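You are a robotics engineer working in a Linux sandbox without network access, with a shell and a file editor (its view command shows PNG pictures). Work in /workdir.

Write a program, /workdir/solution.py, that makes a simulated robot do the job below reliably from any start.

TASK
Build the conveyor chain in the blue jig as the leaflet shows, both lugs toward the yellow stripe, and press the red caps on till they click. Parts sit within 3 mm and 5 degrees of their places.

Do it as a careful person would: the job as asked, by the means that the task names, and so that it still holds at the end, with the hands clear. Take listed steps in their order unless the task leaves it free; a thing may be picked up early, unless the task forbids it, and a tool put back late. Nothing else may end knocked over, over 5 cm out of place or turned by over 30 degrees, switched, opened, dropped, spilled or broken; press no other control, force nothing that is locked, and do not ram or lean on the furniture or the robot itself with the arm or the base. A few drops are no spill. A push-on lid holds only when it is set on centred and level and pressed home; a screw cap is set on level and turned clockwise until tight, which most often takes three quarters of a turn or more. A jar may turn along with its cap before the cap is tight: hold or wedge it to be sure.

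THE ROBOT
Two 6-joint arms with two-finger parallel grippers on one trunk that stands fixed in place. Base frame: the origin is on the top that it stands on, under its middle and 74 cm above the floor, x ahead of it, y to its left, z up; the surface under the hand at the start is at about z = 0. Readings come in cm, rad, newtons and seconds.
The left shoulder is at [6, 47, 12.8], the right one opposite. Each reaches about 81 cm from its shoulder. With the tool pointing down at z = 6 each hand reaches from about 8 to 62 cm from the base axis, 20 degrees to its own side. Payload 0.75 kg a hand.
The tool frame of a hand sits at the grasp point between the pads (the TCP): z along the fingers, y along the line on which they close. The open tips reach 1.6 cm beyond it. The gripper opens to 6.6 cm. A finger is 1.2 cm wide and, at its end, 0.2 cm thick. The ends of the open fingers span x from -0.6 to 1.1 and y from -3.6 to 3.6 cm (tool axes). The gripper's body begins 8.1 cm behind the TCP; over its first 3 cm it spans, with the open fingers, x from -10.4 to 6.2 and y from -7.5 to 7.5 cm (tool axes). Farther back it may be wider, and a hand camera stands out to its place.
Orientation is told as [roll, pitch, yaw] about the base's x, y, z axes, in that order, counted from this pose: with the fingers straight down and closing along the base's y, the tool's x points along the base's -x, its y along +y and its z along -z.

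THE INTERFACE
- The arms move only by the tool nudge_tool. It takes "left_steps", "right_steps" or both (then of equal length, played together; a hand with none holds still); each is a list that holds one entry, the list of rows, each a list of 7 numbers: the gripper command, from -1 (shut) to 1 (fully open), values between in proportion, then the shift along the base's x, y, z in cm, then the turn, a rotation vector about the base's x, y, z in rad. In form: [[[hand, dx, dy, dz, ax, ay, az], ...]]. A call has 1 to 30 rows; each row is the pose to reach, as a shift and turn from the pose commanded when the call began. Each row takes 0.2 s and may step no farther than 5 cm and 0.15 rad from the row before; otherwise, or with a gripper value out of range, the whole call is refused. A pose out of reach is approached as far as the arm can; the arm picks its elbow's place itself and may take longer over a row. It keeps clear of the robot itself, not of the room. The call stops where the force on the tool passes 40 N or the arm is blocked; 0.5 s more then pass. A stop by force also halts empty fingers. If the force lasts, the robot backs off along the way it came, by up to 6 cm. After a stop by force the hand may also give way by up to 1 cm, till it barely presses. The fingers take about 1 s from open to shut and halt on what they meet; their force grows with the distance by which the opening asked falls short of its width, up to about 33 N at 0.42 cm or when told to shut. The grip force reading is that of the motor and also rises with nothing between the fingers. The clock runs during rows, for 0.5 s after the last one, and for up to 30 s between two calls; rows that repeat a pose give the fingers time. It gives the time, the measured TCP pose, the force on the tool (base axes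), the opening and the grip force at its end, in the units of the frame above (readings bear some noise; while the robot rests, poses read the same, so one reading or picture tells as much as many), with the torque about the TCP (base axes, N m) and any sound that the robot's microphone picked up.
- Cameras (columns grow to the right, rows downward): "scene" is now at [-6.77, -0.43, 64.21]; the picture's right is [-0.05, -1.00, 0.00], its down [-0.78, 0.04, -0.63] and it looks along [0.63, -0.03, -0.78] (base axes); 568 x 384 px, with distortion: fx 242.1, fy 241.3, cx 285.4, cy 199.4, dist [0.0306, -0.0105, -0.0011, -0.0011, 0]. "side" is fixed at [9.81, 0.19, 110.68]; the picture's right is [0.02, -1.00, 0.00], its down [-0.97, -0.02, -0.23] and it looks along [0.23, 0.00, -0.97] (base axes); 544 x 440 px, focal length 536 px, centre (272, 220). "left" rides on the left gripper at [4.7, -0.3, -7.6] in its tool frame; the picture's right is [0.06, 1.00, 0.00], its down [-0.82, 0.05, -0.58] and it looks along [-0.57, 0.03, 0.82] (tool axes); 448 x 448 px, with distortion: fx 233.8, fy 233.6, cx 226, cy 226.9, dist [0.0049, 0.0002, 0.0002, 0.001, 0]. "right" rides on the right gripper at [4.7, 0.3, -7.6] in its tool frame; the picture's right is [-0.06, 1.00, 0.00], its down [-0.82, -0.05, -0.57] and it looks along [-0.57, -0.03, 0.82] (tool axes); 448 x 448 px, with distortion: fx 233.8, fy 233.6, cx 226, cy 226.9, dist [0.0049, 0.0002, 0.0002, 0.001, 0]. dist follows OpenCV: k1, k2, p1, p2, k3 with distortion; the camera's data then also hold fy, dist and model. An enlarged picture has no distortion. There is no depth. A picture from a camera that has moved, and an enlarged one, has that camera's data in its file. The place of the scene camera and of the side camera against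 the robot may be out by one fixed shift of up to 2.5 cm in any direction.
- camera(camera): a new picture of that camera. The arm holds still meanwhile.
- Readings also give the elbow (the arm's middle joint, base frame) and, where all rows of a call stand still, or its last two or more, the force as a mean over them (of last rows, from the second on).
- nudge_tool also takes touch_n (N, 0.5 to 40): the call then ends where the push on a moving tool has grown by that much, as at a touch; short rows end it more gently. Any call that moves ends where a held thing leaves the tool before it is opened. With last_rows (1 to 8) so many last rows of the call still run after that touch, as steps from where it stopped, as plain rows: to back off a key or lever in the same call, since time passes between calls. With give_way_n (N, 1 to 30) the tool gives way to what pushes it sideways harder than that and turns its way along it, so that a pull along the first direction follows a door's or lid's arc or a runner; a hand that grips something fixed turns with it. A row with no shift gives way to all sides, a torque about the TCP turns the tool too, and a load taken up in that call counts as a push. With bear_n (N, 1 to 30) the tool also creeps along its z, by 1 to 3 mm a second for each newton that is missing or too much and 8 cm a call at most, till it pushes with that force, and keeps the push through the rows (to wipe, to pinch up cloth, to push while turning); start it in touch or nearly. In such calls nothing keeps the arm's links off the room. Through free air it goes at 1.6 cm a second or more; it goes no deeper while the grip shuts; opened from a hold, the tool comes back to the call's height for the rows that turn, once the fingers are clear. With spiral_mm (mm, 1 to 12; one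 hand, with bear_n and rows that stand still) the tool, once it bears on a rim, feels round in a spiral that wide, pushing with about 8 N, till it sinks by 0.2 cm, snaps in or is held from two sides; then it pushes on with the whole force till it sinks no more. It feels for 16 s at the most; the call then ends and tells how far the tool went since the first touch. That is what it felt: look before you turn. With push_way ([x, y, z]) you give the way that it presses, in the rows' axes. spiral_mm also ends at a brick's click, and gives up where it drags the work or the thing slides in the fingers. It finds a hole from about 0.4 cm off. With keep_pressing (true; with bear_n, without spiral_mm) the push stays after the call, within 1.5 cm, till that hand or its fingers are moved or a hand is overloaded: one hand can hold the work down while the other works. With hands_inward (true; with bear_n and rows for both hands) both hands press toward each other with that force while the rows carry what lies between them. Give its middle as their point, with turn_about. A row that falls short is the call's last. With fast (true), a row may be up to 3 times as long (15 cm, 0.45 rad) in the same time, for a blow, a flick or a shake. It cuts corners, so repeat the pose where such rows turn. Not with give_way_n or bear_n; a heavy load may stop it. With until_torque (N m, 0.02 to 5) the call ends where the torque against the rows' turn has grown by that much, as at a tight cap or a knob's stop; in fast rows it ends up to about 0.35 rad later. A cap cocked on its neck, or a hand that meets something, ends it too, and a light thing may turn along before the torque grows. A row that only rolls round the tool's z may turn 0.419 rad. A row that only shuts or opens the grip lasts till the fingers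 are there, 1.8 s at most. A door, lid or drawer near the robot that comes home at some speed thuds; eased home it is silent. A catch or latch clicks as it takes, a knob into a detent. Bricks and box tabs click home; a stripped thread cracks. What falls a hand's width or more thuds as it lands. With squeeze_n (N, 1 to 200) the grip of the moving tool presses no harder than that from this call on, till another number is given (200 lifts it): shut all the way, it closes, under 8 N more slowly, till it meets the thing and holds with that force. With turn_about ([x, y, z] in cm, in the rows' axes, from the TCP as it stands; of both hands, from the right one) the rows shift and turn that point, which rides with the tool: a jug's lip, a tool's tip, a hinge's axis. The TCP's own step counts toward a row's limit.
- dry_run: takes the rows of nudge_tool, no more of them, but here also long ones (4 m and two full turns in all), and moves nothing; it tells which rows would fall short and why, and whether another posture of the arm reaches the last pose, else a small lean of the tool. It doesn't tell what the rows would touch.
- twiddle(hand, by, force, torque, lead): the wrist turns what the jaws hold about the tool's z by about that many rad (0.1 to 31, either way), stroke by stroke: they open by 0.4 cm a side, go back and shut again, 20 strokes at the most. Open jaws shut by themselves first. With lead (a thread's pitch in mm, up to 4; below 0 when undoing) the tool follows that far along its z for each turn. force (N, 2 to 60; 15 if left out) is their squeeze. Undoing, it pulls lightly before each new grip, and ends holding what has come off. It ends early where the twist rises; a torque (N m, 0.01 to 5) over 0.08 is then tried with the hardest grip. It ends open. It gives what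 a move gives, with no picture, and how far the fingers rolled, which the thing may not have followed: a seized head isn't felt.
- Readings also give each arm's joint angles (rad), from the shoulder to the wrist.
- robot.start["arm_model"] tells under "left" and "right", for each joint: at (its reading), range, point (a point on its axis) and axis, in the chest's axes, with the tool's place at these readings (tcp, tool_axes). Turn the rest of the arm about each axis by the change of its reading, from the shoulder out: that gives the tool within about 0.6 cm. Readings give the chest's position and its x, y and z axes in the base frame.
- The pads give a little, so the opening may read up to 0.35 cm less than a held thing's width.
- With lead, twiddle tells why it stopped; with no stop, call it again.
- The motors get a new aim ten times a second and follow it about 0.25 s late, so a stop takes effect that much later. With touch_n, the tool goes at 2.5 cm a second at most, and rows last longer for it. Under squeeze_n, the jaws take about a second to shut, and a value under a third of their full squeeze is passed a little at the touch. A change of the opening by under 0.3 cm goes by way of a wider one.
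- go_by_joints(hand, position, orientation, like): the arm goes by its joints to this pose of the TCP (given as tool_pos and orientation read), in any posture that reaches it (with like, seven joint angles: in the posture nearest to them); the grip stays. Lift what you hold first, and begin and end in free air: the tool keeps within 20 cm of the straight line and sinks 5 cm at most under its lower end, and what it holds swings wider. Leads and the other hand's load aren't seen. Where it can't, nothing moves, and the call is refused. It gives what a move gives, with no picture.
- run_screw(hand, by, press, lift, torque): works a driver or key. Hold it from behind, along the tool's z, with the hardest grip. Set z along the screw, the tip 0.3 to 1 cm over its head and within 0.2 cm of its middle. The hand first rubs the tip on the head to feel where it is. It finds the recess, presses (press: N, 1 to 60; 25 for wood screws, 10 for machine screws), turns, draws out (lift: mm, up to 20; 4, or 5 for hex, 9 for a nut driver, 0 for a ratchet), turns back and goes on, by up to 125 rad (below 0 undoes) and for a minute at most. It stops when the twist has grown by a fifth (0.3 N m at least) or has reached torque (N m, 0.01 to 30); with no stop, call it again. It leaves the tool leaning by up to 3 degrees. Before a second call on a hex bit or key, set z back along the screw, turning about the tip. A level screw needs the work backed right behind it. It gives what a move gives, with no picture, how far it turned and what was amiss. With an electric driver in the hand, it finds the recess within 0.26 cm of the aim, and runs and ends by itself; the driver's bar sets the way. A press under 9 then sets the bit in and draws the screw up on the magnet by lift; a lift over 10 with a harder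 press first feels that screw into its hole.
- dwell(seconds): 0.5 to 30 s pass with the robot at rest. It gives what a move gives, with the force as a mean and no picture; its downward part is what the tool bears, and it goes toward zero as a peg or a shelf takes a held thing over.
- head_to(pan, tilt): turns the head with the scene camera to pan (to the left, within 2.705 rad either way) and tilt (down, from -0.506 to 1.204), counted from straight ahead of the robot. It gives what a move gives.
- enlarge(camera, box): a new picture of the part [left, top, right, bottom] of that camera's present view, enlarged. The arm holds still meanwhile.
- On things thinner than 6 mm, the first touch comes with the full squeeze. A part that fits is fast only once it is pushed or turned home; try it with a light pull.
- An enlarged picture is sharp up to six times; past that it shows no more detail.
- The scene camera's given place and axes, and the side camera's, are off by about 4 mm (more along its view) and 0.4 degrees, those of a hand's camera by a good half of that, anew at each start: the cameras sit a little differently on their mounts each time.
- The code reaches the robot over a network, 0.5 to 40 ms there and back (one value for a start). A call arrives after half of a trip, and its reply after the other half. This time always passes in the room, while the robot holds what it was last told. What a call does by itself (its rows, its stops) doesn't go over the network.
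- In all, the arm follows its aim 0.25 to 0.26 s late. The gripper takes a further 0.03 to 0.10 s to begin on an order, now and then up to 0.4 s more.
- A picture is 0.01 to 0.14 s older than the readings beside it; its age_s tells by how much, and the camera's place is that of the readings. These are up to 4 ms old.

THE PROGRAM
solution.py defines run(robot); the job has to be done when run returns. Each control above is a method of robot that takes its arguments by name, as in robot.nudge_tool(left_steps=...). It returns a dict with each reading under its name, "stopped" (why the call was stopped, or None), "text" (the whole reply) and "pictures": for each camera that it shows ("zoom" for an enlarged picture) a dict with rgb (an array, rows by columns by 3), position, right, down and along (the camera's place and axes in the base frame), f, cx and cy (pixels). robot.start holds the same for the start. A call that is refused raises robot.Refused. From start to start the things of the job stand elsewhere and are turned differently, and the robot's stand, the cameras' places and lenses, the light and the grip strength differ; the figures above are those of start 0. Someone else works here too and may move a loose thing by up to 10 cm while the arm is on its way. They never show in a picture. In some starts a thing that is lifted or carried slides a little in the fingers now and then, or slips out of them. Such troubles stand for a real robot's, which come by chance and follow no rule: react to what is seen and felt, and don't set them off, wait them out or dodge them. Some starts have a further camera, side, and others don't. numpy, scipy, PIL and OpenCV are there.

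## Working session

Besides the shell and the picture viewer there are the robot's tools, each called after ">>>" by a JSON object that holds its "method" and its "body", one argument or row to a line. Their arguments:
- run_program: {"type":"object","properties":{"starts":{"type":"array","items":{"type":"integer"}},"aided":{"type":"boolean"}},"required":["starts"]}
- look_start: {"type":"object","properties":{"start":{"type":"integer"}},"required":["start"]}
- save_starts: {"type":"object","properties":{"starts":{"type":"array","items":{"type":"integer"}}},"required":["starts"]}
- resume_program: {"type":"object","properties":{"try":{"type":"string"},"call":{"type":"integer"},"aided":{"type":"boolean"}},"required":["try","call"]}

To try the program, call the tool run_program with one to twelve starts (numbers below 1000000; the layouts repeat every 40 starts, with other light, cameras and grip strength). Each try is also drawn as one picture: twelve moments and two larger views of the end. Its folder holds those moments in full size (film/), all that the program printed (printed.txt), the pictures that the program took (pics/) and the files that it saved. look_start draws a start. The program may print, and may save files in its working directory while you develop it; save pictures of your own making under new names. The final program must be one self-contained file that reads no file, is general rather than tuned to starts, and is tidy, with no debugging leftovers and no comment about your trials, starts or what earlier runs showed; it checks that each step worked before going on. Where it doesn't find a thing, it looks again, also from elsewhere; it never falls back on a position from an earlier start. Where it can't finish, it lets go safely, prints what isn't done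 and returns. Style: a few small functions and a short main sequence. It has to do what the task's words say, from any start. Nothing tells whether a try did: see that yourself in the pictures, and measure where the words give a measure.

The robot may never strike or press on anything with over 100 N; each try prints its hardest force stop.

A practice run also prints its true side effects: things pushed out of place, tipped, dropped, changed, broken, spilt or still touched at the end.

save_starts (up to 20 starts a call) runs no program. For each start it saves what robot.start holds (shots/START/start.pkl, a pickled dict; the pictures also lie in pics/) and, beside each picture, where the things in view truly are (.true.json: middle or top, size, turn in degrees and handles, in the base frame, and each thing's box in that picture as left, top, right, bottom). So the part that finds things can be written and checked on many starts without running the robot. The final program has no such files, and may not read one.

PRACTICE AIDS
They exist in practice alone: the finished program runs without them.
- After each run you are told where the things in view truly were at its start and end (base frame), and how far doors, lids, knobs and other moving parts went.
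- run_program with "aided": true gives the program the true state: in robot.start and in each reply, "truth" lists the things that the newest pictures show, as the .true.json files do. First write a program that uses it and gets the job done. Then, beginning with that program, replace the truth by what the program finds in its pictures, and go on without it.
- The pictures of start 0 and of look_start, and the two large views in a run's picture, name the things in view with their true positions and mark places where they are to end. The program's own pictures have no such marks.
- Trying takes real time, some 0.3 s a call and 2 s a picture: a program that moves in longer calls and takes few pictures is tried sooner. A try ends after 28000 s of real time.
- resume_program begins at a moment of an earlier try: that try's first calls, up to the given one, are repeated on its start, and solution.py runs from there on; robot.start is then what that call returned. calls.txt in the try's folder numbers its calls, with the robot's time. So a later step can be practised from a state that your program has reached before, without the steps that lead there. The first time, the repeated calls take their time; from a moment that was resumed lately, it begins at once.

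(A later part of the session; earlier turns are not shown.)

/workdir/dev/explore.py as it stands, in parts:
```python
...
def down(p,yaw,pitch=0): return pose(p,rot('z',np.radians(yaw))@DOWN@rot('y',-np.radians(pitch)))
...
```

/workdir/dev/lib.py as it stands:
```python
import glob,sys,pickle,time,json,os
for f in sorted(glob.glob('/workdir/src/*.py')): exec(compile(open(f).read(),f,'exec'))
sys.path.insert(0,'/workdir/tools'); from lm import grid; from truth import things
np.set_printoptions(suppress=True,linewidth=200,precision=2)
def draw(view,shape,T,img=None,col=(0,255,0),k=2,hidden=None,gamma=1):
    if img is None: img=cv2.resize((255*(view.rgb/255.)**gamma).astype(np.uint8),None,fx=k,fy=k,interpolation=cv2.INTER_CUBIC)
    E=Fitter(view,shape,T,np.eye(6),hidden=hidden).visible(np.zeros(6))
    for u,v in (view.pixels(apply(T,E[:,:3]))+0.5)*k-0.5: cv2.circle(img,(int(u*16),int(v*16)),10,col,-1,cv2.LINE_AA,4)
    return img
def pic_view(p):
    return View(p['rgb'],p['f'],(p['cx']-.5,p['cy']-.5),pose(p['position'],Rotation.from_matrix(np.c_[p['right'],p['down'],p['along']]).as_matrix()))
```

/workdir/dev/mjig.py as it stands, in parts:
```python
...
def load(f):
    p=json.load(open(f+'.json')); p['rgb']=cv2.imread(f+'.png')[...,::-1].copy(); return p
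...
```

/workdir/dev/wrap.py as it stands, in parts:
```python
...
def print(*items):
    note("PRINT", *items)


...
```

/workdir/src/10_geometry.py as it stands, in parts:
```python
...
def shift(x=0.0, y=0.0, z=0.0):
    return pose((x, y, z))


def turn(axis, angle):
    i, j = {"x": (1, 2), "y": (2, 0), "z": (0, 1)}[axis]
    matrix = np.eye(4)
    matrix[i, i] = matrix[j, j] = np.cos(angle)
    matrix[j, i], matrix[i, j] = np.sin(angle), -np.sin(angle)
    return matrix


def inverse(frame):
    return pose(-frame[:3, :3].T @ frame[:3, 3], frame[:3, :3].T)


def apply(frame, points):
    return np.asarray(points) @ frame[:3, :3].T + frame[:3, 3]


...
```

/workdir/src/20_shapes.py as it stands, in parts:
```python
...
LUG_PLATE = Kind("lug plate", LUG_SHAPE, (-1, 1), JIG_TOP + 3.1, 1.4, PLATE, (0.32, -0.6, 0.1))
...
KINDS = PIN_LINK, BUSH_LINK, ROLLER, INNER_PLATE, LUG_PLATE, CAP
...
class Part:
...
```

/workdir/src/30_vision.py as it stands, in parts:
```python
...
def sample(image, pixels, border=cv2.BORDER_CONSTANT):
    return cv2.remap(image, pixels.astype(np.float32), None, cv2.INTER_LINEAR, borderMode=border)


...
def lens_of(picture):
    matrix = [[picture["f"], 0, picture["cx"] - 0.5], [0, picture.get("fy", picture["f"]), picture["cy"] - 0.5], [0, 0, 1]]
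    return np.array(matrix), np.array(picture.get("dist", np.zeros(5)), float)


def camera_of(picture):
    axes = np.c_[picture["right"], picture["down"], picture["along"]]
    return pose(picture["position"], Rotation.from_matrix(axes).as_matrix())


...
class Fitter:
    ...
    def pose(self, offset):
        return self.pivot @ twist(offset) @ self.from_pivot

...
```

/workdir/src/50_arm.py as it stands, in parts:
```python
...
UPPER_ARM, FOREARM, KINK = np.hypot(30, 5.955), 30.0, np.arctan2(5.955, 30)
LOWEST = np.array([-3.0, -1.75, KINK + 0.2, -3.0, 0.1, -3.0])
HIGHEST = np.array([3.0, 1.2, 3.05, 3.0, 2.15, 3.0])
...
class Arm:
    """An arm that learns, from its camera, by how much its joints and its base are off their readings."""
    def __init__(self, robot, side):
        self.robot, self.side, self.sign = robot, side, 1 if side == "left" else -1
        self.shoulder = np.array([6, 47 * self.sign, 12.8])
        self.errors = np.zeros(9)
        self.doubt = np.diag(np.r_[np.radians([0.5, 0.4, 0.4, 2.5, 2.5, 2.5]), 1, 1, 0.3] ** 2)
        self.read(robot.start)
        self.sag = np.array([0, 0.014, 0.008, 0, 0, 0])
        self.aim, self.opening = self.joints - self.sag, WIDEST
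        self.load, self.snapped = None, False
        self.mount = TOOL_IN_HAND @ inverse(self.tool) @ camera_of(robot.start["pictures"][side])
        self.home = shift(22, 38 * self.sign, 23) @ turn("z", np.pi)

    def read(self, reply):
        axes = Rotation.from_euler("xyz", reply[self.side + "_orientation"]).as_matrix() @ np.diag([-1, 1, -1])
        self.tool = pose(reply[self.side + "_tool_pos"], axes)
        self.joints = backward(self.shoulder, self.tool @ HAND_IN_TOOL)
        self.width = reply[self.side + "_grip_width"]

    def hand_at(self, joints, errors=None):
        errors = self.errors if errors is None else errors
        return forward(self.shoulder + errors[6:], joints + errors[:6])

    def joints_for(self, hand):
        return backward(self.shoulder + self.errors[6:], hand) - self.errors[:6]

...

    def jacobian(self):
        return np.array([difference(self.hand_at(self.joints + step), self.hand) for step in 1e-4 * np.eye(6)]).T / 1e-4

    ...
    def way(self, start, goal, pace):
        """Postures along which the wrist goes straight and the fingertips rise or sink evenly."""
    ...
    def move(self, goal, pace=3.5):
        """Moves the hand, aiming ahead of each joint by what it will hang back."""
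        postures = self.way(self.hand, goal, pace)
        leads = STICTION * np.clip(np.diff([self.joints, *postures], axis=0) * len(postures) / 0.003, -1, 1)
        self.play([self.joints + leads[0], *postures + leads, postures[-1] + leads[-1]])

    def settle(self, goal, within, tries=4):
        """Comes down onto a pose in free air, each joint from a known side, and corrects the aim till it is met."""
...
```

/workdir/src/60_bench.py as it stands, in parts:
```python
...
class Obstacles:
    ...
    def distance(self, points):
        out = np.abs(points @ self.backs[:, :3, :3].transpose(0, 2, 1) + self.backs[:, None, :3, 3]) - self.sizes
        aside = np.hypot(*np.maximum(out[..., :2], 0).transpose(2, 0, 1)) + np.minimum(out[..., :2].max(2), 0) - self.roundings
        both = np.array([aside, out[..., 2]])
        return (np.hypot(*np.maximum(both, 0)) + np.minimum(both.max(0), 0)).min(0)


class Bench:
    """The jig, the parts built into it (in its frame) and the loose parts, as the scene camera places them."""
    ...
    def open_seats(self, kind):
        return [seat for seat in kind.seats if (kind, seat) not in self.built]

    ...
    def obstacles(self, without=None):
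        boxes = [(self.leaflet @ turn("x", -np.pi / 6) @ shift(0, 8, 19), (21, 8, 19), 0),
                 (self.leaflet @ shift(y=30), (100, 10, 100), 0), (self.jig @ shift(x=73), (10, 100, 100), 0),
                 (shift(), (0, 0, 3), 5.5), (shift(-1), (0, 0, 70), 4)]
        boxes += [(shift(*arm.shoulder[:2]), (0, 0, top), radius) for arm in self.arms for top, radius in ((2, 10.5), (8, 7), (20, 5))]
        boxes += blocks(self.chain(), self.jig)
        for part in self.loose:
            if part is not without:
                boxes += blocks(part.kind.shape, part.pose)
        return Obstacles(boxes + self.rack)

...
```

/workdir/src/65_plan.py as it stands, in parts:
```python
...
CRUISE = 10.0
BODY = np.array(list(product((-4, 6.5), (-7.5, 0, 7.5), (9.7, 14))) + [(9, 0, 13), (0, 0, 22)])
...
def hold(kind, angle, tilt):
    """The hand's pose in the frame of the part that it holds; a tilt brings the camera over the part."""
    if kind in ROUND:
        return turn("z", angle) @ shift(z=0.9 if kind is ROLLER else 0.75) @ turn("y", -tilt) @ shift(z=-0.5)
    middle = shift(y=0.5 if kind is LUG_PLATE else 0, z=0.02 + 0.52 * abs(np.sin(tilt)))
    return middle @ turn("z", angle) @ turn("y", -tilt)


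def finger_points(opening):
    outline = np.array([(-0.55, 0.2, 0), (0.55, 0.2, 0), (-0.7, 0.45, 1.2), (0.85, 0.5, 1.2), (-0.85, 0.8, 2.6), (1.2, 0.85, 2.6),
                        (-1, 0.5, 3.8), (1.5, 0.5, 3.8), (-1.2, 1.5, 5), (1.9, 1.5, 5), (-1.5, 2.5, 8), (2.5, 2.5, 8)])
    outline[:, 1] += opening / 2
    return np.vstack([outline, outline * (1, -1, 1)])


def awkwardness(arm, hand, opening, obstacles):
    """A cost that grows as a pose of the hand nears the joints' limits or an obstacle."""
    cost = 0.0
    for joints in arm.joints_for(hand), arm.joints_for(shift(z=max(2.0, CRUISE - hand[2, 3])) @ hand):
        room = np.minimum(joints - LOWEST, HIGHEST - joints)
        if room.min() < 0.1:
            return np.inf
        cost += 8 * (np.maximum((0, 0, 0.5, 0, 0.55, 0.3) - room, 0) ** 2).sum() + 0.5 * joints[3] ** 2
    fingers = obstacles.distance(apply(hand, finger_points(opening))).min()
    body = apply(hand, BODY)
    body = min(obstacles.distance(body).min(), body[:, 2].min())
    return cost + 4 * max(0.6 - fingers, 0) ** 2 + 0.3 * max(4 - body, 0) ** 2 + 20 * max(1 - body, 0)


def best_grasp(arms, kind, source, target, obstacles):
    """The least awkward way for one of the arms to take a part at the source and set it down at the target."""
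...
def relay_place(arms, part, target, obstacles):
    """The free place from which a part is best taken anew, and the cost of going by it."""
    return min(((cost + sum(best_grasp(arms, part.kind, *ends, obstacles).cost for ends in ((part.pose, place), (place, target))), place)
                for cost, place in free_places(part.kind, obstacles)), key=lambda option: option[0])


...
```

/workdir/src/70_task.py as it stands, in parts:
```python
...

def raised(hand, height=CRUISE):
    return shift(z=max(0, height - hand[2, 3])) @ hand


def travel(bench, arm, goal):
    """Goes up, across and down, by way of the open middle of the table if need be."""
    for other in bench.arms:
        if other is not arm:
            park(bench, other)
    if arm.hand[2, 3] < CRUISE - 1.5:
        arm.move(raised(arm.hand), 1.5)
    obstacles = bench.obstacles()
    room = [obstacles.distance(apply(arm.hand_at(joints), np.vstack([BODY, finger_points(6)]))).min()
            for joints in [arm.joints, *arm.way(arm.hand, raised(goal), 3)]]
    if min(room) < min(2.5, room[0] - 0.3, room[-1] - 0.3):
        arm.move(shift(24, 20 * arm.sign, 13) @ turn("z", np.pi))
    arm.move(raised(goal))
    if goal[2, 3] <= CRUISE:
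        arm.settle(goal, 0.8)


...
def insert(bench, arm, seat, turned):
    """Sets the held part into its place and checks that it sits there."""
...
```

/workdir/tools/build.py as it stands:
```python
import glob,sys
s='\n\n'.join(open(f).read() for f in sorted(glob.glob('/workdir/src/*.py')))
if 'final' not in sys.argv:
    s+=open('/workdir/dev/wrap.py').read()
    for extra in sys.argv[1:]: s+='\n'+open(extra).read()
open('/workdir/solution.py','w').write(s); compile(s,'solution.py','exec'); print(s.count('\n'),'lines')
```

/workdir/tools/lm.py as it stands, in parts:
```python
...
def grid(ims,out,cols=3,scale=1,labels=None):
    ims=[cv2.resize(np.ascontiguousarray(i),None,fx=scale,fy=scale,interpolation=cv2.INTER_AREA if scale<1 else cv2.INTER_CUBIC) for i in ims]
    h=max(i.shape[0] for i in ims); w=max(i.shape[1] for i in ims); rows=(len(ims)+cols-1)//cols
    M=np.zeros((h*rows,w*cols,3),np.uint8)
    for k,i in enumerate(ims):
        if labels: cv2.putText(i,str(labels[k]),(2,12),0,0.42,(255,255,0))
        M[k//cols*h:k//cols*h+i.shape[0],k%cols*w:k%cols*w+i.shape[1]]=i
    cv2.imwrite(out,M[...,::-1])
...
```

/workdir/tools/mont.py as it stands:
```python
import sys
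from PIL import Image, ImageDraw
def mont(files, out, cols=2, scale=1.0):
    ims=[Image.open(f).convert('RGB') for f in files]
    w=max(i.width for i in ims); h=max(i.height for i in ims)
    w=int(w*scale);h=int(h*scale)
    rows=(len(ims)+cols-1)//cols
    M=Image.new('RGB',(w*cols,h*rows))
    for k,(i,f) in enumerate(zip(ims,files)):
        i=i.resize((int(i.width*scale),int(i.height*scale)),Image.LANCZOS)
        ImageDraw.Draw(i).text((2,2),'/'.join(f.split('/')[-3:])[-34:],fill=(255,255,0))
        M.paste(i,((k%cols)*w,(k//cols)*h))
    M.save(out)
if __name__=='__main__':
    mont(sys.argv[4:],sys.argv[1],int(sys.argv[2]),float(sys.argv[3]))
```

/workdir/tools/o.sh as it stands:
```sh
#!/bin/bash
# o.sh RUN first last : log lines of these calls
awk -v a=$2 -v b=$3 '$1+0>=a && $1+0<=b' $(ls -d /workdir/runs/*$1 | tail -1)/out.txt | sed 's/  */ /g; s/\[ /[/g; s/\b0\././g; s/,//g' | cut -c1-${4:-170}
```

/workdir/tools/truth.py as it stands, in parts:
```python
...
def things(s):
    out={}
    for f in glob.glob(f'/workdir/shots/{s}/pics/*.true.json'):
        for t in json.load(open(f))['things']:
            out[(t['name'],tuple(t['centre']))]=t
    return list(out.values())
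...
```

```bash
cd /workdir && bash tools/o.sh 010_start1 0 700 130 | grep -E "PART|PICK|ALIGN|REST|SEATED|TROUBLE|heard"; bash tools/o.sh 010_start3 0 700 130 | grep -E -B2 "TROUBLE" | head -8
```

```text
 30 PART pin link -1 [14.97 23.59 -. ] left .07 [10. . .] inf
 38 PICK pin link [.01 .03 -.06 .02 -.1 .14]
 43 ALIGN [.03 .02 -5.07 -.35 -.34 -.38]
 45 ALIGN [.03 -.12 -.15 -.03 .35 -.29]
 47 REST pin link [.02 .08 .1 -.07 -.08 .31]
 51 SEATED pin link -1.00 [.12 .08 .09 .23 -.11 .34] .89
 51 PART pin link 1 [21.67 6.84 . ] right .79 [10. 180. 180.] inf
 63 PICK pin link [-.01 .07 -.06 .07 -.15 . ]
 69 ALIGN [-.04 -.17 -5.9 -.55 .11 -.44]
 73 ALIGN [-.09 -.01 -.02 -.45 .17 .42]
 75 REST pin link [-.03 . .09 -.07 -.06 . ]
 79 SEATED pin link 1.00 [-.03 -.01 .12 .02 .25 -.09] .80
 79 PART bush link 2 [43.62 -9.2 -. ] right .10 [. . .] inf
 88 PICK bush link [-.08 .05 -.08 .12 -.04 .05]
 93 ALIGN [.12 .23 -1.49 .8 .11 .22]
 96 ALIGN [.04 -.02 -.06 .19 .19 -.11]
 102 REST bush link [. .11 .05 -.14 -.11 .01]
 106 SEATED bush link 2.00 [. .01 .04 .69 .01 .05] .77
 106 PART bush link -2 [42.38 13.8 -. ] left .02 [. . .] inf
 116 PICK bush link [.08 -.01 -.1 .07 -.26 .17]
 121 ALIGN [-.03 .1 -1.48 -.41 .43 -.06]
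 123 ALIGN [.03 -.11 . -.11 .03 -.08]
 132 REST bush link [-.04 .07 .06 .28 -.09 .04]
 136 SEATED bush link -1.99 [-.01 .05 .05 .46 .38 .08] .75
 136 PART bush link 0 [23.48 -2.15 -. ] right .01 [. . .] inf
 146 PICK bush link [-.01 -.01 -.01 .1 .17 -.06]
 151 ALIGN [.29 .17 -1.51 .48 .15 -.22]
 155 ALIGN [-.04 -.06 -.03 .09 -.04 . ]
 161 REST bush link [-. .04 .04 .01 .18 -.16]
 165 SEATED bush link .00 [.01 -.01 .06 -.04 -.35 -.09] .74
 165 PART roller -2.50 [23.07 -12.81 . ] left .39 [20. 270. 60.] inf
 177 PICK roller [.01 -.06 .01 .02 .05 -.16]
 183 ALIGN [-.05 .22 -3.21 .47 -.73 -.16]
 185 ALIGN [.1 .02 -.03 .16 .47 -.14]
 191 REST roller [.04 .16 .09 .24 .03 -.01]
 195 SEATED roller -2.50 [-.03 .1 .13 -.57 -.68 . ] .76
 195 PART roller -1.50 [15.32 -17.85 . ] right .31 [20. 240. 180.] inf
 204 TROUBLE the roller is not seen where it should be
 217 PART roller -1.50 [19.44 -12.65 . ] right .34 [20. 210. 180.] inf
 225 PICK roller [-.07 -.03 . .04 .12 -.03]
 230 ALIGN [.14 .12 -2.71 .45 .67 -.35]
 232 ALIGN [-.02 -.07 -.06 -.82 .34 -.21]
 237 REST roller [-.1 .02 -. .01 .3 .06]
 241 SEATED roller -1.50 [-.02 .01 .05 -.88 -.67 . ] .80
 241 PART roller -.50 [30. -23.45 . ] right .04 [. 195. 120.] inf
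 250 PICK roller [.1 .05 -.01 .12 -.28 .21]
 256 ALIGN [.08 -.03 -2.87 -.39 1.05 -.25]
 261 ALIGN [-.06 .08 -.11 -.42 -.38 -.08]
 268 REST roller [.02 .01 .05 .12 -.01 -.1 ]
 272 SEATED roller -.50 [.06 -.02 .07 -.46 -.23 . ] .80
 272 PART roller .50 [50.52 -35.6 . ] right .01 [. 270. .] inf
 281 PICK roller [.03 -.08 -.14 -.62 -.08 -.07]
 286 ALIGN [-.1 .12 -2.85 .61 -.39 .06]
 288 ALIGN [-.01 -.01 -.05 -.19 .39 .11]
 292 REST roller [-.03 .03 .03 .14 .18 -.08]
 296 SEATED roller .50 [.05 -.05 .07 .02 .41 . ] .66
 296 PART roller 1.50 [37.77 -46.03 . ] right .01 [. 240. .] inf
 305 PICK roller [-.04 -. .11 -.17 .15 .13]
 310 ALIGN [-.06 .19 -2.95 .37 -.41 -.37]
 312 ALIGN [.05 -.05 -.06 -.13 .47 .2 ]
 316 REST roller [.07 -.02 .03 .02 .23 -.13]
 320 SEATED roller 1.50 [.01 -.03 .06 -.15 -.26 -. ] .76
 320 PART roller 2.50 [23.28 -47.65 . ] right .05 [10. 180. 300.] inf
 329 PICK roller [-.01 .03 .01 .03 -.13 -.1 ]
 334 ALIGN [.22 .19 -2.75 1.03 -.92 -.13]
 339 ALIGN [-.02 -.08 .06 -.07 .59 . ]
 344 REST roller [-.03 -.02 -.05 -.21 .05 -.15]
 348 SEATED roller 2.50 [-.02 -.03 .02 .08 -.19 -. ] .68
 348 PART inner plate 2 [38.83 26.63 1.4 ] left inf [-25. 180. .] .02
 358 PICK inner plate [.05 -.03 -.28 .06 -.13 -.04]
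 369 PART inner plate 2 [18. . .] right .01 [. . .] inf
 380 PICK inner plate [.07 .05 -. .07 . -.1 ]
 385 ALIGN [.09 .16 -3.01 .74 -.3 .13]
 387 ALIGN [.06 -.06 -.02 -.25 -.3 -.31]
 390 REST inner plate [-. .07 -.02 -.18 -.14 -.11]
 394 SEATED inner plate 2.00 [.01 . -.05 -.48 .13 -.02] .78
 394 PART inner plate 0 [44.64 28.01 1.4 ] left .38 [20. . .] inf
 405 PICK inner plate [-.08 -.02 -.23 .07 -.04 -.01]
 410 ALIGN [.15 -.1 -2.32 -1.18 .54 -.11]
 415 ALIGN [.03 -.04 -.03 .57 -.08 -.12]
 417 REST inner plate [.03 .08 -.06 .09 -.19 -.17]
 421 SEATED inner plate .00 [-.02 .03 -.05 .5 -.29 -.05] .75
 421 PART inner plate -2 [50.45 29.37 1.4 ] left .01 [. 180. .] inf
 430 PICK inner plate [.07 .01 -.13 .13 .06 -.16]
 435 ALIGN [.05 .14 -2.93 -.26 .12 .12]
 437 ALIGN [-.02 -.05 -.1 -.04 .48 -.27]
 439 REST inner plate [-.02 .03 -.05 .18 .15 .13]
 443 SEATED inner plate -2.00 [. .06 .03 .55 -1.15 .07] .76
 443 PART lug plate -1 [27.79 -35.05 -. ] right .24 [-12. . .] inf
 453 PICK lug plate [-.05 -.03 -.01 .08 -.01 -.22]
 458 ALIGN [.21 .22 -.99 .87 .43 .37]
 462 ALIGN [.01 -.02 .09 .26 .74 . ]
 465 REST lug plate [-.04 -. .02 -.41 -.2 -.08]
 469 SEATED lug plate -1.00 [. -.04 . -.31 -.21 .27] .81
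 469 PART lug plate 1 [63.34 -35.01 -. ] right 2.09 [-25. 180. 180.] inf
 479 PICK lug plate [.01 .05 .08 -.09 -.08 -.26]
 485 ALIGN [.31 -.18 -1.45 -1.34 -.25 .04]
 487 ALIGN [. -.04 -.07 -.03 .07 -.18]
 489 REST lug plate [-.06 -.01 .02 -.02 . -.15]
 493 SEATED lug plate 1.00 [-.01 -.01 .06 -.19 .05 -.21] .80
 493 PART cap -1.50 [45.89 5.7 . ] left .15 [10. 285. 60.] inf
 503 PICK cap [-.08 -.02 -.19 -.17 .1 -. ]
 510 ALIGN [-.07 .11 -1.65 -.03 .78 -.07]
 516 ALIGN [.01 .03 -.09 -.21 .17 -.06]
 518 REST cap [.03 .11 .05 .37 -.2 -.14]
 519 l press 791.90 [36.1 3.26 5.12] w 1.60 F [3.7 -4.9 11.1] heard: snap
 523 SEATED cap -1.50 [-.03 .06 . 1.21 .43 . ] .83
 523 PART cap -.50 [46.75 -20.99 . ] right .06 [. 270. 120.] inf
 534 PICK cap [.08 -.03 -.17 -.16 -.19 -.47]
 540 ALIGN [-.06 -.06 -1.63 -1.35 .46 .27]
 544 ALIGN [.02 -.05 -.07 -.17 -.27 .07]
 546 REST cap [-.15 .13 .13 .34 .34 -.06]
 547 r press 834.30 [36.32 -2.99 5.37] w 1.60 F [-3.1 -4.5 10.0] heard: snap
 551 SEATED cap -.50 [-.09 .11 .06 1.38 .36 .03] .86
 551 PART cap .50 [37.59 -28.4 . ] right .02 [. 285. .] inf
 562 PICK cap [-.03 -.11 -.13 -.36 -.12 .16]
 568 ALIGN [-.01 .25 -1.38 .88 .68 .14]
 571 ALIGN [.01 -.01 .07 .25 -.22 .49]
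 573 REST cap [.03 .05 .13 .19 -.02 .18]
 574 r press 873.20 [36.1 -9.44 5.36] w 1.56 F [.4 1.0 6.5] heard: snap
 578 SEATED cap .50 [.1 -.01 .07 -.99 -1.41 -.09] .85
 578 PART cap 1.50 [19.13 -28.85 . ] right .02 [. 330. .] inf
 587 PICK cap [.04 -. .08 .33 .01 -.1 ]
 593 ALIGN [.11 .17 -1.77 .61 1.42 -.2 ]
 596 ALIGN [-.03 -.02 .01 .05 .08 .14]
 598 r move 902.90 [36.14 -15.75 5.47] [.06 -.06 .32 -.17 .18 .1 ] w 1.60 F [1.0 .5 10.7] heard: snap
 598 REST cap [.07 .06 -.03 -.18 -.17 .1 ]
 602 SEATED cap 1.50 [.07 -.01 .02 -.88 -1.86 -.01] .85
 442 r move 657.80 [16.41 -32. 12.42] [1.76 -2.05 2.42 -2.2 -6.01 13.1 ] w 4.37 F [-.6 -2.7 -2.1] the right upper arm leant on som
 442 PRINT Looking again: the right arm was stopped: stopped in row 12 (right hand): the arm was blocked (upper arm on something o
 442 TROUBLE the right arm was stopped: stopped in row 12 (right hand): the arm was blocked (upper arm on something outside); the 
--
 455 r move 670.60 [16.81 -31.63 13.28] [2.17 -1.68 3.28 -1.19 -6.95 12.88] w 4.37 F [-2.5 .6 -2.8] the right upper arm leant on s
 455 PRINT Looking again: the right arm was stopped: stopped in row 14 (right hand): the arm was blocked (upper arm on something o
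 455 TROUBLE the right arm was stopped: stopped in row 14 (right hand): the arm was blocked (upper arm on something outside); the 
--
```

View /workdir/runs/010_start1/film.png

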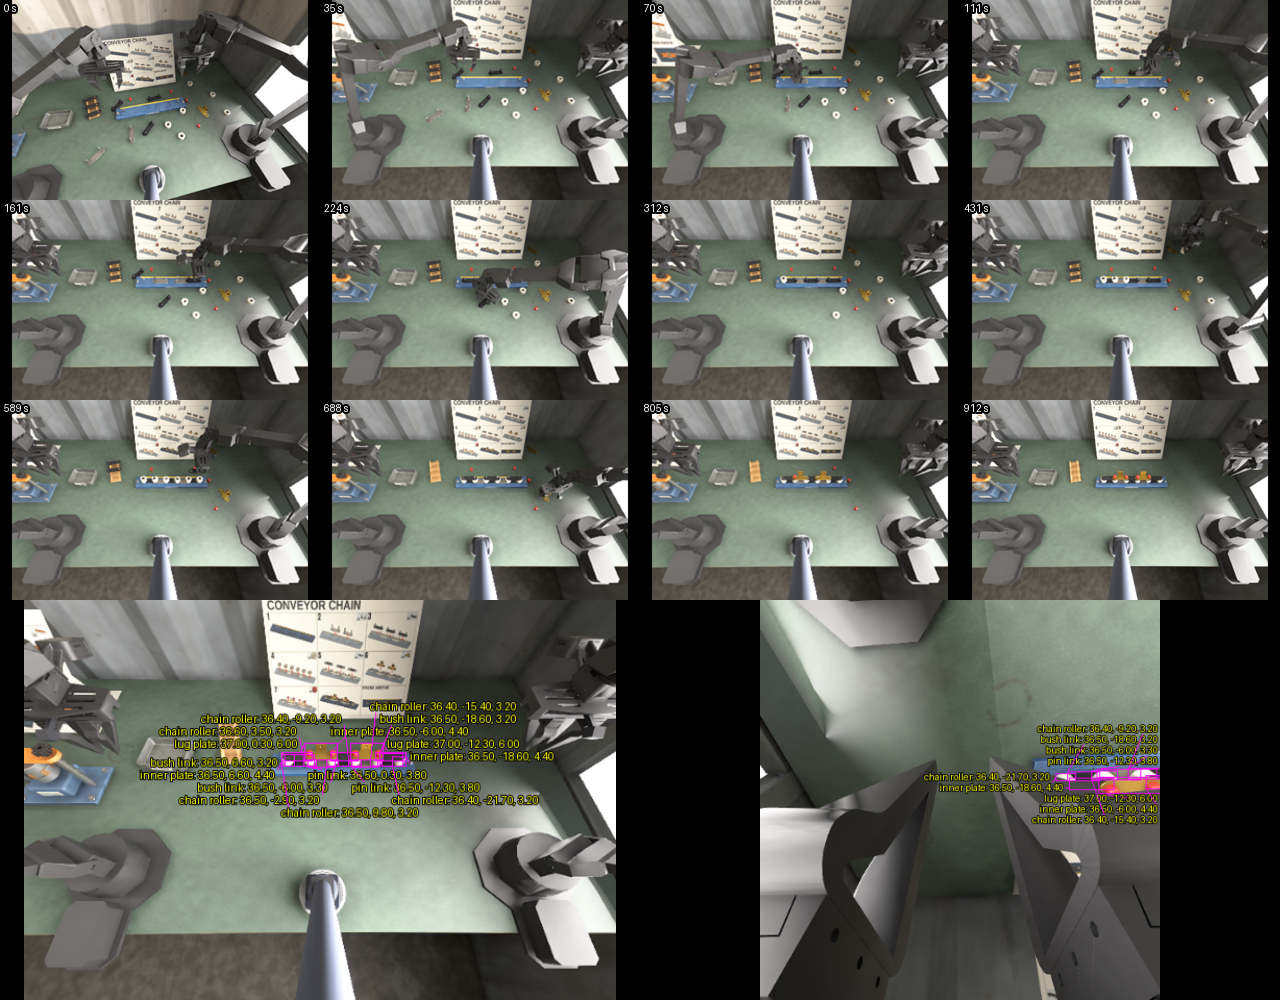

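```bash
cd /workdir && python - <<'E'
import pickle
start,R,S=pickle.load(open('runs/010_start3/log.pkl','rb'))
for i,(n,o,r) in enumerate(R):
    if r.get('stopped'): print(i+1,r['right_elbow'],r['right_joint angles'])
print(R[441][2]['stopped']); print([l for l in R[441][2]['text'].split('\n') if 'leant' in l])
E
ls shots/3 shots/3/pics; python tools/mont.py view/a.png 4 0.62 $(for s in 0 1 2 3 4 5 6 7 8 9 10 11 12 13 14 15 16 17 18 19; do ls shots/$s/pics/*scene.png; done)
```

```text
442 [-6.3, -55.38, 39.5] [0.6, -0.703, 0.0, 2.487, 0.314, 1.248, 1.641]
455 [-6.4, -55.4, 39.51] [0.595, -0.709, 0.0, 2.464, 0.323, 1.253, 1.635]
468 [-6.5, -55.4, 39.39] [0.593, -0.709, 0.0, 2.503, 0.244, 1.164, 1.829]
481 [-6.29, -55.39, 39.5] [0.6, -0.703, 0.0, 2.505, 0.312, 1.176, 1.792]
494 [-6.49, -55.4, 39.39] [0.59, -0.71, 0.0, 2.519, 0.297, 1.171, 1.817]
507 [-6.51, -55.4, 39.4] [0.59, -0.71, 0.0, 2.536, 0.216, 1.122, 1.922]
520 [-6.4, -55.4, 39.51] [0.595, -0.709, 0.0, 2.478, 0.297, 1.223, 1.677]
533 [-6.39, -55.37, 39.52] [0.595, -0.707, 0.0, 2.484, 0.319, 1.241, 1.67]
stopped in row 12 (right hand): the arm was blocked (upper arm on something outside); the commanded pose is now the measured one
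['the right upper arm leant on something, up to 52 N']
shots/3:
pics
start.pkl

shots/3/pics:
000_left.json
000_left.png
000_left.true.json
000_right.json
000_right.png
000_right.true.json
000_scene.json
000_scene.png
000_scene.true.json
000_side.json
000_side.png
000_side.true.json
```

View /workdir/view/a.png

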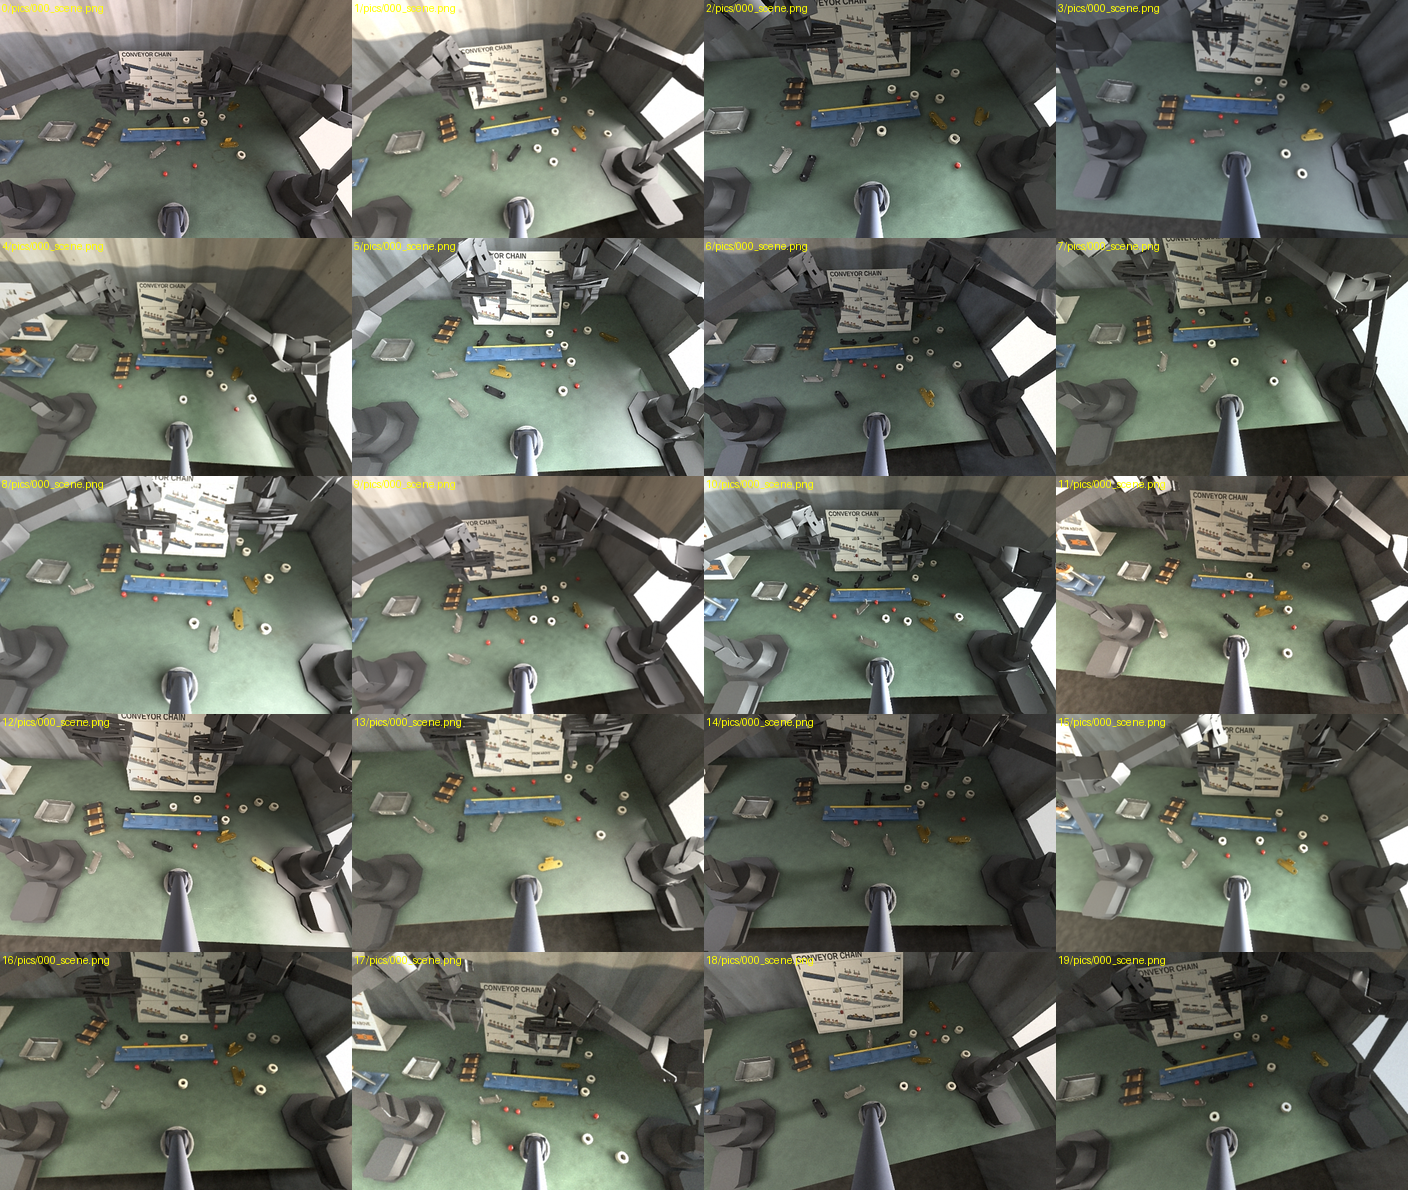

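```bash
cd /workdir && cat > dev/w1.py <<'E'
exec(open('/workdir/dev/lib.py').read())
ims=[];lab=[]
for s in range(20):
    st=pickle.load(open(f'shots/{s}/start.pkl','rb')); p=st['pictures']['scene']
    X,Y=np.meshgrid(np.arange(100,-20,-.3),np.arange(-40,-80,-.3),indexing='ij'); P=np.dstack([X,Y,0*X]).reshape(-1,3)
    uv=cv2.projectPoints(apply(inverse(camera_of(p)),P),np.zeros(3),np.zeros(3),*lens_of(p))[0].reshape(*X.shape,2)
    im=(255*(sample(p['rgb'],uv)/255.)**.6).astype(np.uint8)
    for y in (-50,-60,-70): im[::4,int((-40-y)/.3)]=(255,0,0)
    for x in (0,20,40,60,80): im[int((100-x)/.3),::4]=(255,0,0)
    ims.append(im);lab.append(str(s))
grid(ims,'view/a.png',10,1,lab)
E
python dev/w1.py
```

```text
(no output)
```

View /workdir/view/a.png

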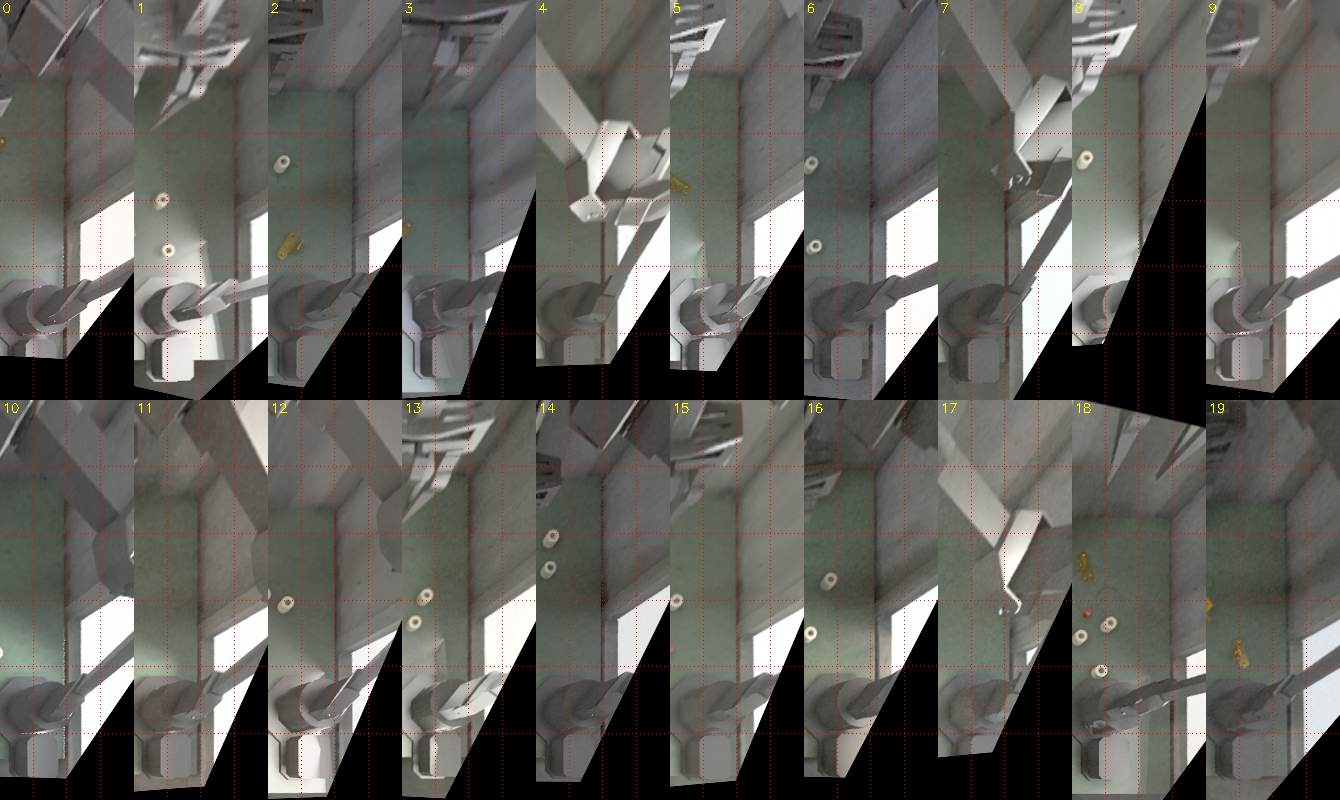

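```bash
cd /workdir
python - <<'E'
p='/workdir/src/50_arm.py'; s=open(p).read()
s=s.replace("self.home = shift(22, 38 * self.sign, 23)","self.home = shift(25, 40 * self.sign, 23)")
s=s.replace('''    def jacobian(self):''','''    def links(self, joints):
        """The outermost points of the upper arm and the forearm."""
        upper = pose(self.shoulder + self.errors[6:]) @ turn("z", joints[0]) @ turn("y", joints[1])
        fore = upper @ turn("y", KINK) @ shift(z=UPPER_ARM) @ turn("y", joints[2] - KINK)
        return np.vstack([apply(upper, [(1.3, -4.7, 31.7), (1.3, 4.7, 31.7), (-1, -2, 31.7), (-1, 2, 31.7)]),
                          apply(fore, list(product([0], (-3.5, 3.5), (12, 18, 24, 30))))])

    def jacobian(self):''')
open(p,'w').write(s)
p='/workdir/src/60_bench.py'; s=open(p).read()
s=s.replace("(self.jig @ shift(x=73), (10, 100, 100), 0)","(shift(y=self.jig[1, 3] - 75), (100, 10, 100), 0)")
open(p,'w').write(s)
p='/workdir/src/65_plan.py'; s=open(p).read()
s=s.replace('''        if room.min() < 0.1:
            return np.inf
        cost += 8 * (np.maximum((0, 0, 0.5, 0, 0.55, 0.3) - room, 0) ** 2).sum() + 0.5 * joints[3] ** 2
''','''        gap = obstacles.distance(arm.links(joints)).min() if room.min() > 0.1 else 0
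        if gap < 1:
            return np.inf
        cost += 8 * (np.maximum((0, 0, 0.5, 0, 0.55, 0.3) - room, 0) ** 2).sum() + 0.5 * joints[3] ** 2 + 0.2 * max(4 - gap, 0) ** 2
''')
s+='''

def raised(hand, height=CRUISE):
    return shift(z=max(0, height - hand[2, 3])) @ hand


def route(arm, start, goal, obstacles):
    """The stops of a way with room to spare: straight, or over the open middle of the table."""
    def room(stops):
        postures = np.vstack([arm.way(*leg, 3) for leg in zip([start, *stops], stops)])
        hand = np.vstack([BODY, finger_points(6)])
        gaps = [obstacles.distance(np.vstack([arm.links(joints), apply(arm.hand_at(joints), hand)])).min() for joints in postures]
        return min(3, *gaps) - 20 * abs(postures - np.clip(postures, LOWEST, HIGHEST)).max() - 0.2 * len(stops)

    middle = arm.joints_for(shift(26, 22 * arm.sign, 12))
    first, last = (arm.hand_at(np.r_[middle[:5], arm.joints_for(hand)[5]]) for hand in (start, goal))
    return max([goal], [first, goal], [last, goal], [first, last, goal], key=room)
'''
open(p,'w').write(s)
p='/workdir/src/70_task.py'; s=open(p).read()
s=s.replace('''def raised(hand, height=CRUISE):
    return shift(z=max(0, height - hand[2, 3])) @ hand


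''','')
a=s.index("    obstacles = bench.obstacles()\n    room"); b=s.index("    if goal[2, 3] <= CRUISE")
s=s[:a]+'''    for stop in route(arm, arm.hand, raised(goal), bench.obstacles()):
        arm.move(stop)
'''+s[b:]
s=s.replace('"""Goes up, across and down, by way of the open middle of the table if need be."""','"""Takes the other arm out of the way, then goes up, across and down."""')
open(p,'w').write(s)
E
cat tools/truth.py; cat tools/jigpos.py | head -30; python - <<'E'
import sys; sys.path.insert(0,'/workdir/tools')
from truth import things
for t in things(3)[:3]: print(t)
E
```

```text
import json,glob,pickle
def things(s):
    out={}
    for f in glob.glob(f'/workdir/shots/{s}/pics/*.true.json'):
        for t in json.load(open(f))['things']:
            out[(t['name'],tuple(t['centre']))]=t
    return list(out.values())
if __name__=='__main__':
  for s in range(20):
    T=things(s)
    d=pickle.load(open(f'shots/{s}/start.pkl','rb'))
    p=d['pictures']
    print(s,len(T),sorted(set((t['name'],tuple(t['size']),tuple(t['foot_top_z'])) for t in T)))
    print('   ',d['chest position'],d['chest axes'][0],d['head pan, tilt'],p['scene']['position'],p['scene']['f'],p['scene']['rgb'].shape,p['left']['f'],p['left']['rgb'].shape,p['left']['dist'],p.get('side',{}).get('position'),p.get('side',{}).get('f'))
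import pickle, numpy as np, cv2
for s in range(20):
    d=pickle.load(open(f'shots/{s}/start.pkl','rb')); p=d['pictures']['scene']
    im=p['rgb'].astype(float); m=((im[...,2]>1.25*im[...,0]+5)&(im[...,2]>1.12*im[...,1])).astype(np.uint8)
    m=cv2.morphologyEx(m,cv2.MORPH_CLOSE,np.ones((3,3)))
    n,l,st,c=cv2.connectedComponentsWithStats(m)
    k=[i for i in range(1,n) if st[i,4]>1000 and 150<c[i,0]<400 and st[i,2]>100]
    v,u=np.nonzero(l==k[0])
    xy=cv2.undistortPoints(np.c_[u,v].astype(float)[:,None],np.array([[p['f'],0,p['cx']],[0,p['fy'],p['cy']],[0,0,1]]),p['dist'])[:,0]
    D=xy[:,:1]*p['right']+xy[:,1:]*p['down']+p['along']; X=p['position']+D*((1.2-p['position'][2])/D[:,2:])
    r=cv2.minAreaRect(X[:,:2].astype(np.float32)); c=np.array(r[0])
    print(s,np.round(c,1),np.round(r[1],1),round(r[2],1),np.hypot(*(c-[6,47])).round(1),np.hypot(*(c-[6,-47])).round(1), d['left_tool_pos'],d['right_tool_pos'],d['left_orientation'])
{'name': 'pin link', 'centre': [33.6, -7.7, 2.3], 'size': [9.1, 2.8, 4.5], 'yaw': 105.0, 'tilt': 0, 'foot_top_z': [0.0, 4.5], 'box': [32, 83, 126, 125]}
{'name': 'lug plate', 'centre': [14.6, -29.9, 1.4], 'size': [9.1, 3.8, 2.7], 'yaw': -79.0, 'tilt': 0, 'foot_top_z': [0.0, 2.7]}
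{'name': 'pin link', 'centre': [12.8, 9.9, 2.3], 'size': [9.1, 2.8, 4.5], 'yaw': -82.0, 'tilt': 0, 'foot_top_z': [0.0, 4.5]}
```

```bash
cd /workdir && python tools/jigpos.py | awk '{print}' | python -c "
import sys,re,json
J={}
for l in sys.stdin:
    m=re.match(r'(\d+) \[\s*([-\d.]+)\s+([-\d.]+)\s*\]',l); J[m[1]]=[float(m[2]),float(m[3])]
json.dump(J,open('dev/jigs.json','w')); print(J)"
cat > dev/t7.py <<'E'
# planner over true layouts
exec(open('/workdir/dev/lib.py').read())
J=json.load(open('dev/jigs.json'))
class R: pass
def bench_of(s):
    r=R(); r.start=pickle.load(open(f'shots/{s}/start.pkl','rb')); b=Bench(r)
    x,y=J[str(s)]; b.jig=shift(x+.3,y)@turn('z',-np.pi/2); b.leaflet=shift(x+18,y)@turn('z',-np.pi/2)
    for t in things(s):
        k=[k for k in KINDS if k.name in t['name']][0]
        b.loose.append(Part(k,shift(*t['centre'][:2],k.stock)@turn('z',np.radians(t['yaw']))@shift(y=-.5*(k is LUG_PLATE))))
    b.rack=[]; return b
if __name__=='__main__':
  for s in map(int,sys.argv[1:]):
    b=bench_of(s); out=[]; t0=time.time(); at={a:a.home for a in b.arms}
    def go(arm,goal,ob):
        stops=route(arm,at[arm],raised(goal),ob); P=np.vstack([arm.way(*leg,3) for leg in zip([at[arm],*stops],stops)])
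        g=min(ob.distance(arm.links(j)).min() for j in P); h=min(ob.distance(apply(arm.hand_at(j),np.vstack([BODY,finger_points(6)]))).min() for j in P)
        if min(g,h)<2 or len(stops)>1: out.append(f'<{arm.side[0]}{len(stops)} {g:.1f} {h:.1f}>')
        at[arm]=raised(goal)
    for kind in KINDS[:5]:
        for seat in kind.seats:
            parts=sorted((p for p in b.loose if p.kind is kind),key=lambda p:-p.pose[1,3])
            if not parts: continue
            part=parts[:1+sum(o<seat for o in b.open_seats(kind))][-1]; ob=b.obstacles(part); T=b.jig@b.seat(kind,seat)
            g=best_grasp(b.arms,kind,part.pose,T,ob)
            if g.cost>3:
                c,pl=relay_place(b.arms,part,T,ob)
                if c>3: out.append(f'{kind.name}{part.pose[:2,3].round()} {g.cost:.1f}/{c:.1f}')
                if c+1<g.cost: g=best_grasp(b.arms,kind,part.pose,pl,ob); T=pl; out.append('R')
            for a in b.arms:
                if a is not g.arm and at[a] is not a.home: go(a,a.home,ob); at[a]=a.home
            go(g.arm,part.pose@hold(kind,g.taken,g.tilt),ob); go(g.arm,T@hold(kind,g.given,g.tilt),ob)
            b.loose.remove(part); b.built.append((kind,seat))
    print(s,round(time.time()-t0),' '.join(out))
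E
python dev/t7.py 0 1 2 3 4 5 6 7 8 9 > /tmp/a.txt & python dev/t7.py 10 11 12 13 14 15 16 17 18 19 > /tmp/b.txt; wait; cat /tmp/a.txt /tmp/b.txt
```

```text
{'0': [37.2, 4.4], '1': [37.2, -6.1], '2': [33.1, -0.6], '3': [27.3, 4.3], '4': [37.2, 4.3], '5': [37.5, 4.2], '6': [37.5, 4.2], '7': [36.3, 4.3], '8': [38.0, 4.8], '9': [37.1, 3.9], '10': [37.2, 4.4], '11': [32.5, 4.4], '12': [27.8, 4.6], '13': [37.8, 4.1], '14': [37.5, 4.2], '15': [31.9, 4.3], '16': [38.4, 3.9], '17': [27.7, 3.5], '18': [26.6, -6.3], '19': [31.2, -1.5]}
0 4 <r2 9.5 4.6> <r2 9.5 4.2> <r2 9.5 4.3>
1 5 R <r2 16.9 3.1> <r2 18.0 4.1>
2 4 
3 5 <r2 3.3 7.8> <r2 8.5 5.0> R <r2 3.3 8.2>
4 4 
5 6 R <r2 3.4 10.3> <r2 9.7 3.2> <r2 9.7 3.9>
6 3 <r2 1.0 8.7>
7 3 
8 3 <r2 2.8 8.2> <r2 9.1 4.3> <r2 9.1 3.1>
9 3 <r2 10.0 4.2>
10 5 bush link[49. -4.] 3.2/3.3 <r2 6.8 3.2>
11 6 <l2 16.0 4.4> R <r2 7.2 4.6> <r2 7.2 4.6> <r2 9.5 4.4>
12 4 <l2 13.9 2.1> <r2 3.0 3.5> <r2 3.0 9.0> <r2 4.1 3.5>
13 6 R <r2 3.5 5.5> <r2 9.8 3.2>
14 6 R <r2 9.7 4.2> <r2 3.4 10.1> <r2 5.5 3.1>
15 5 R <r2 3.3 11.7>
16 4 <r2 10.0 4.5> <r2 3.7 11.3>
17 3 <l2 6.7 3.9> <r1 5.8 0.4> <r2 10.4 1.8>
18 4 <r2 8.3 4.2>
19 3 
```

```bash
cd /workdir && python tools/build.py && cat > tools/ev.sh <<'E'
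#!/bin/bash
# ev.sh RUNNO : troubles and repeated steps of all starts of a run
for d in $(ls -d /workdir/runs/$1_start* | sort -V); do
  awk -v n=${d##*/} '/ PART /{key=$3" "$4" "$5; if(key==last && !relay) print n, "AGAIN", $0; last=key; rests=0; relay=($NF!="inf")} / REST /{rests++; if(rests>1) print n,"RETRY after", prev; prev=$0} /TROUBLE|leant|out of reach| tap |Error|thud/{if($0!~/PRINT/) print n,$0}' $d/out.txt
done | sed 's/  */ /g; s/\[ /[/g; s/\b0\././g; s/,//g' | cut -c1-${2:-170}
E
chmod +x tools/ev.sh
```

```text
1227 lines
```

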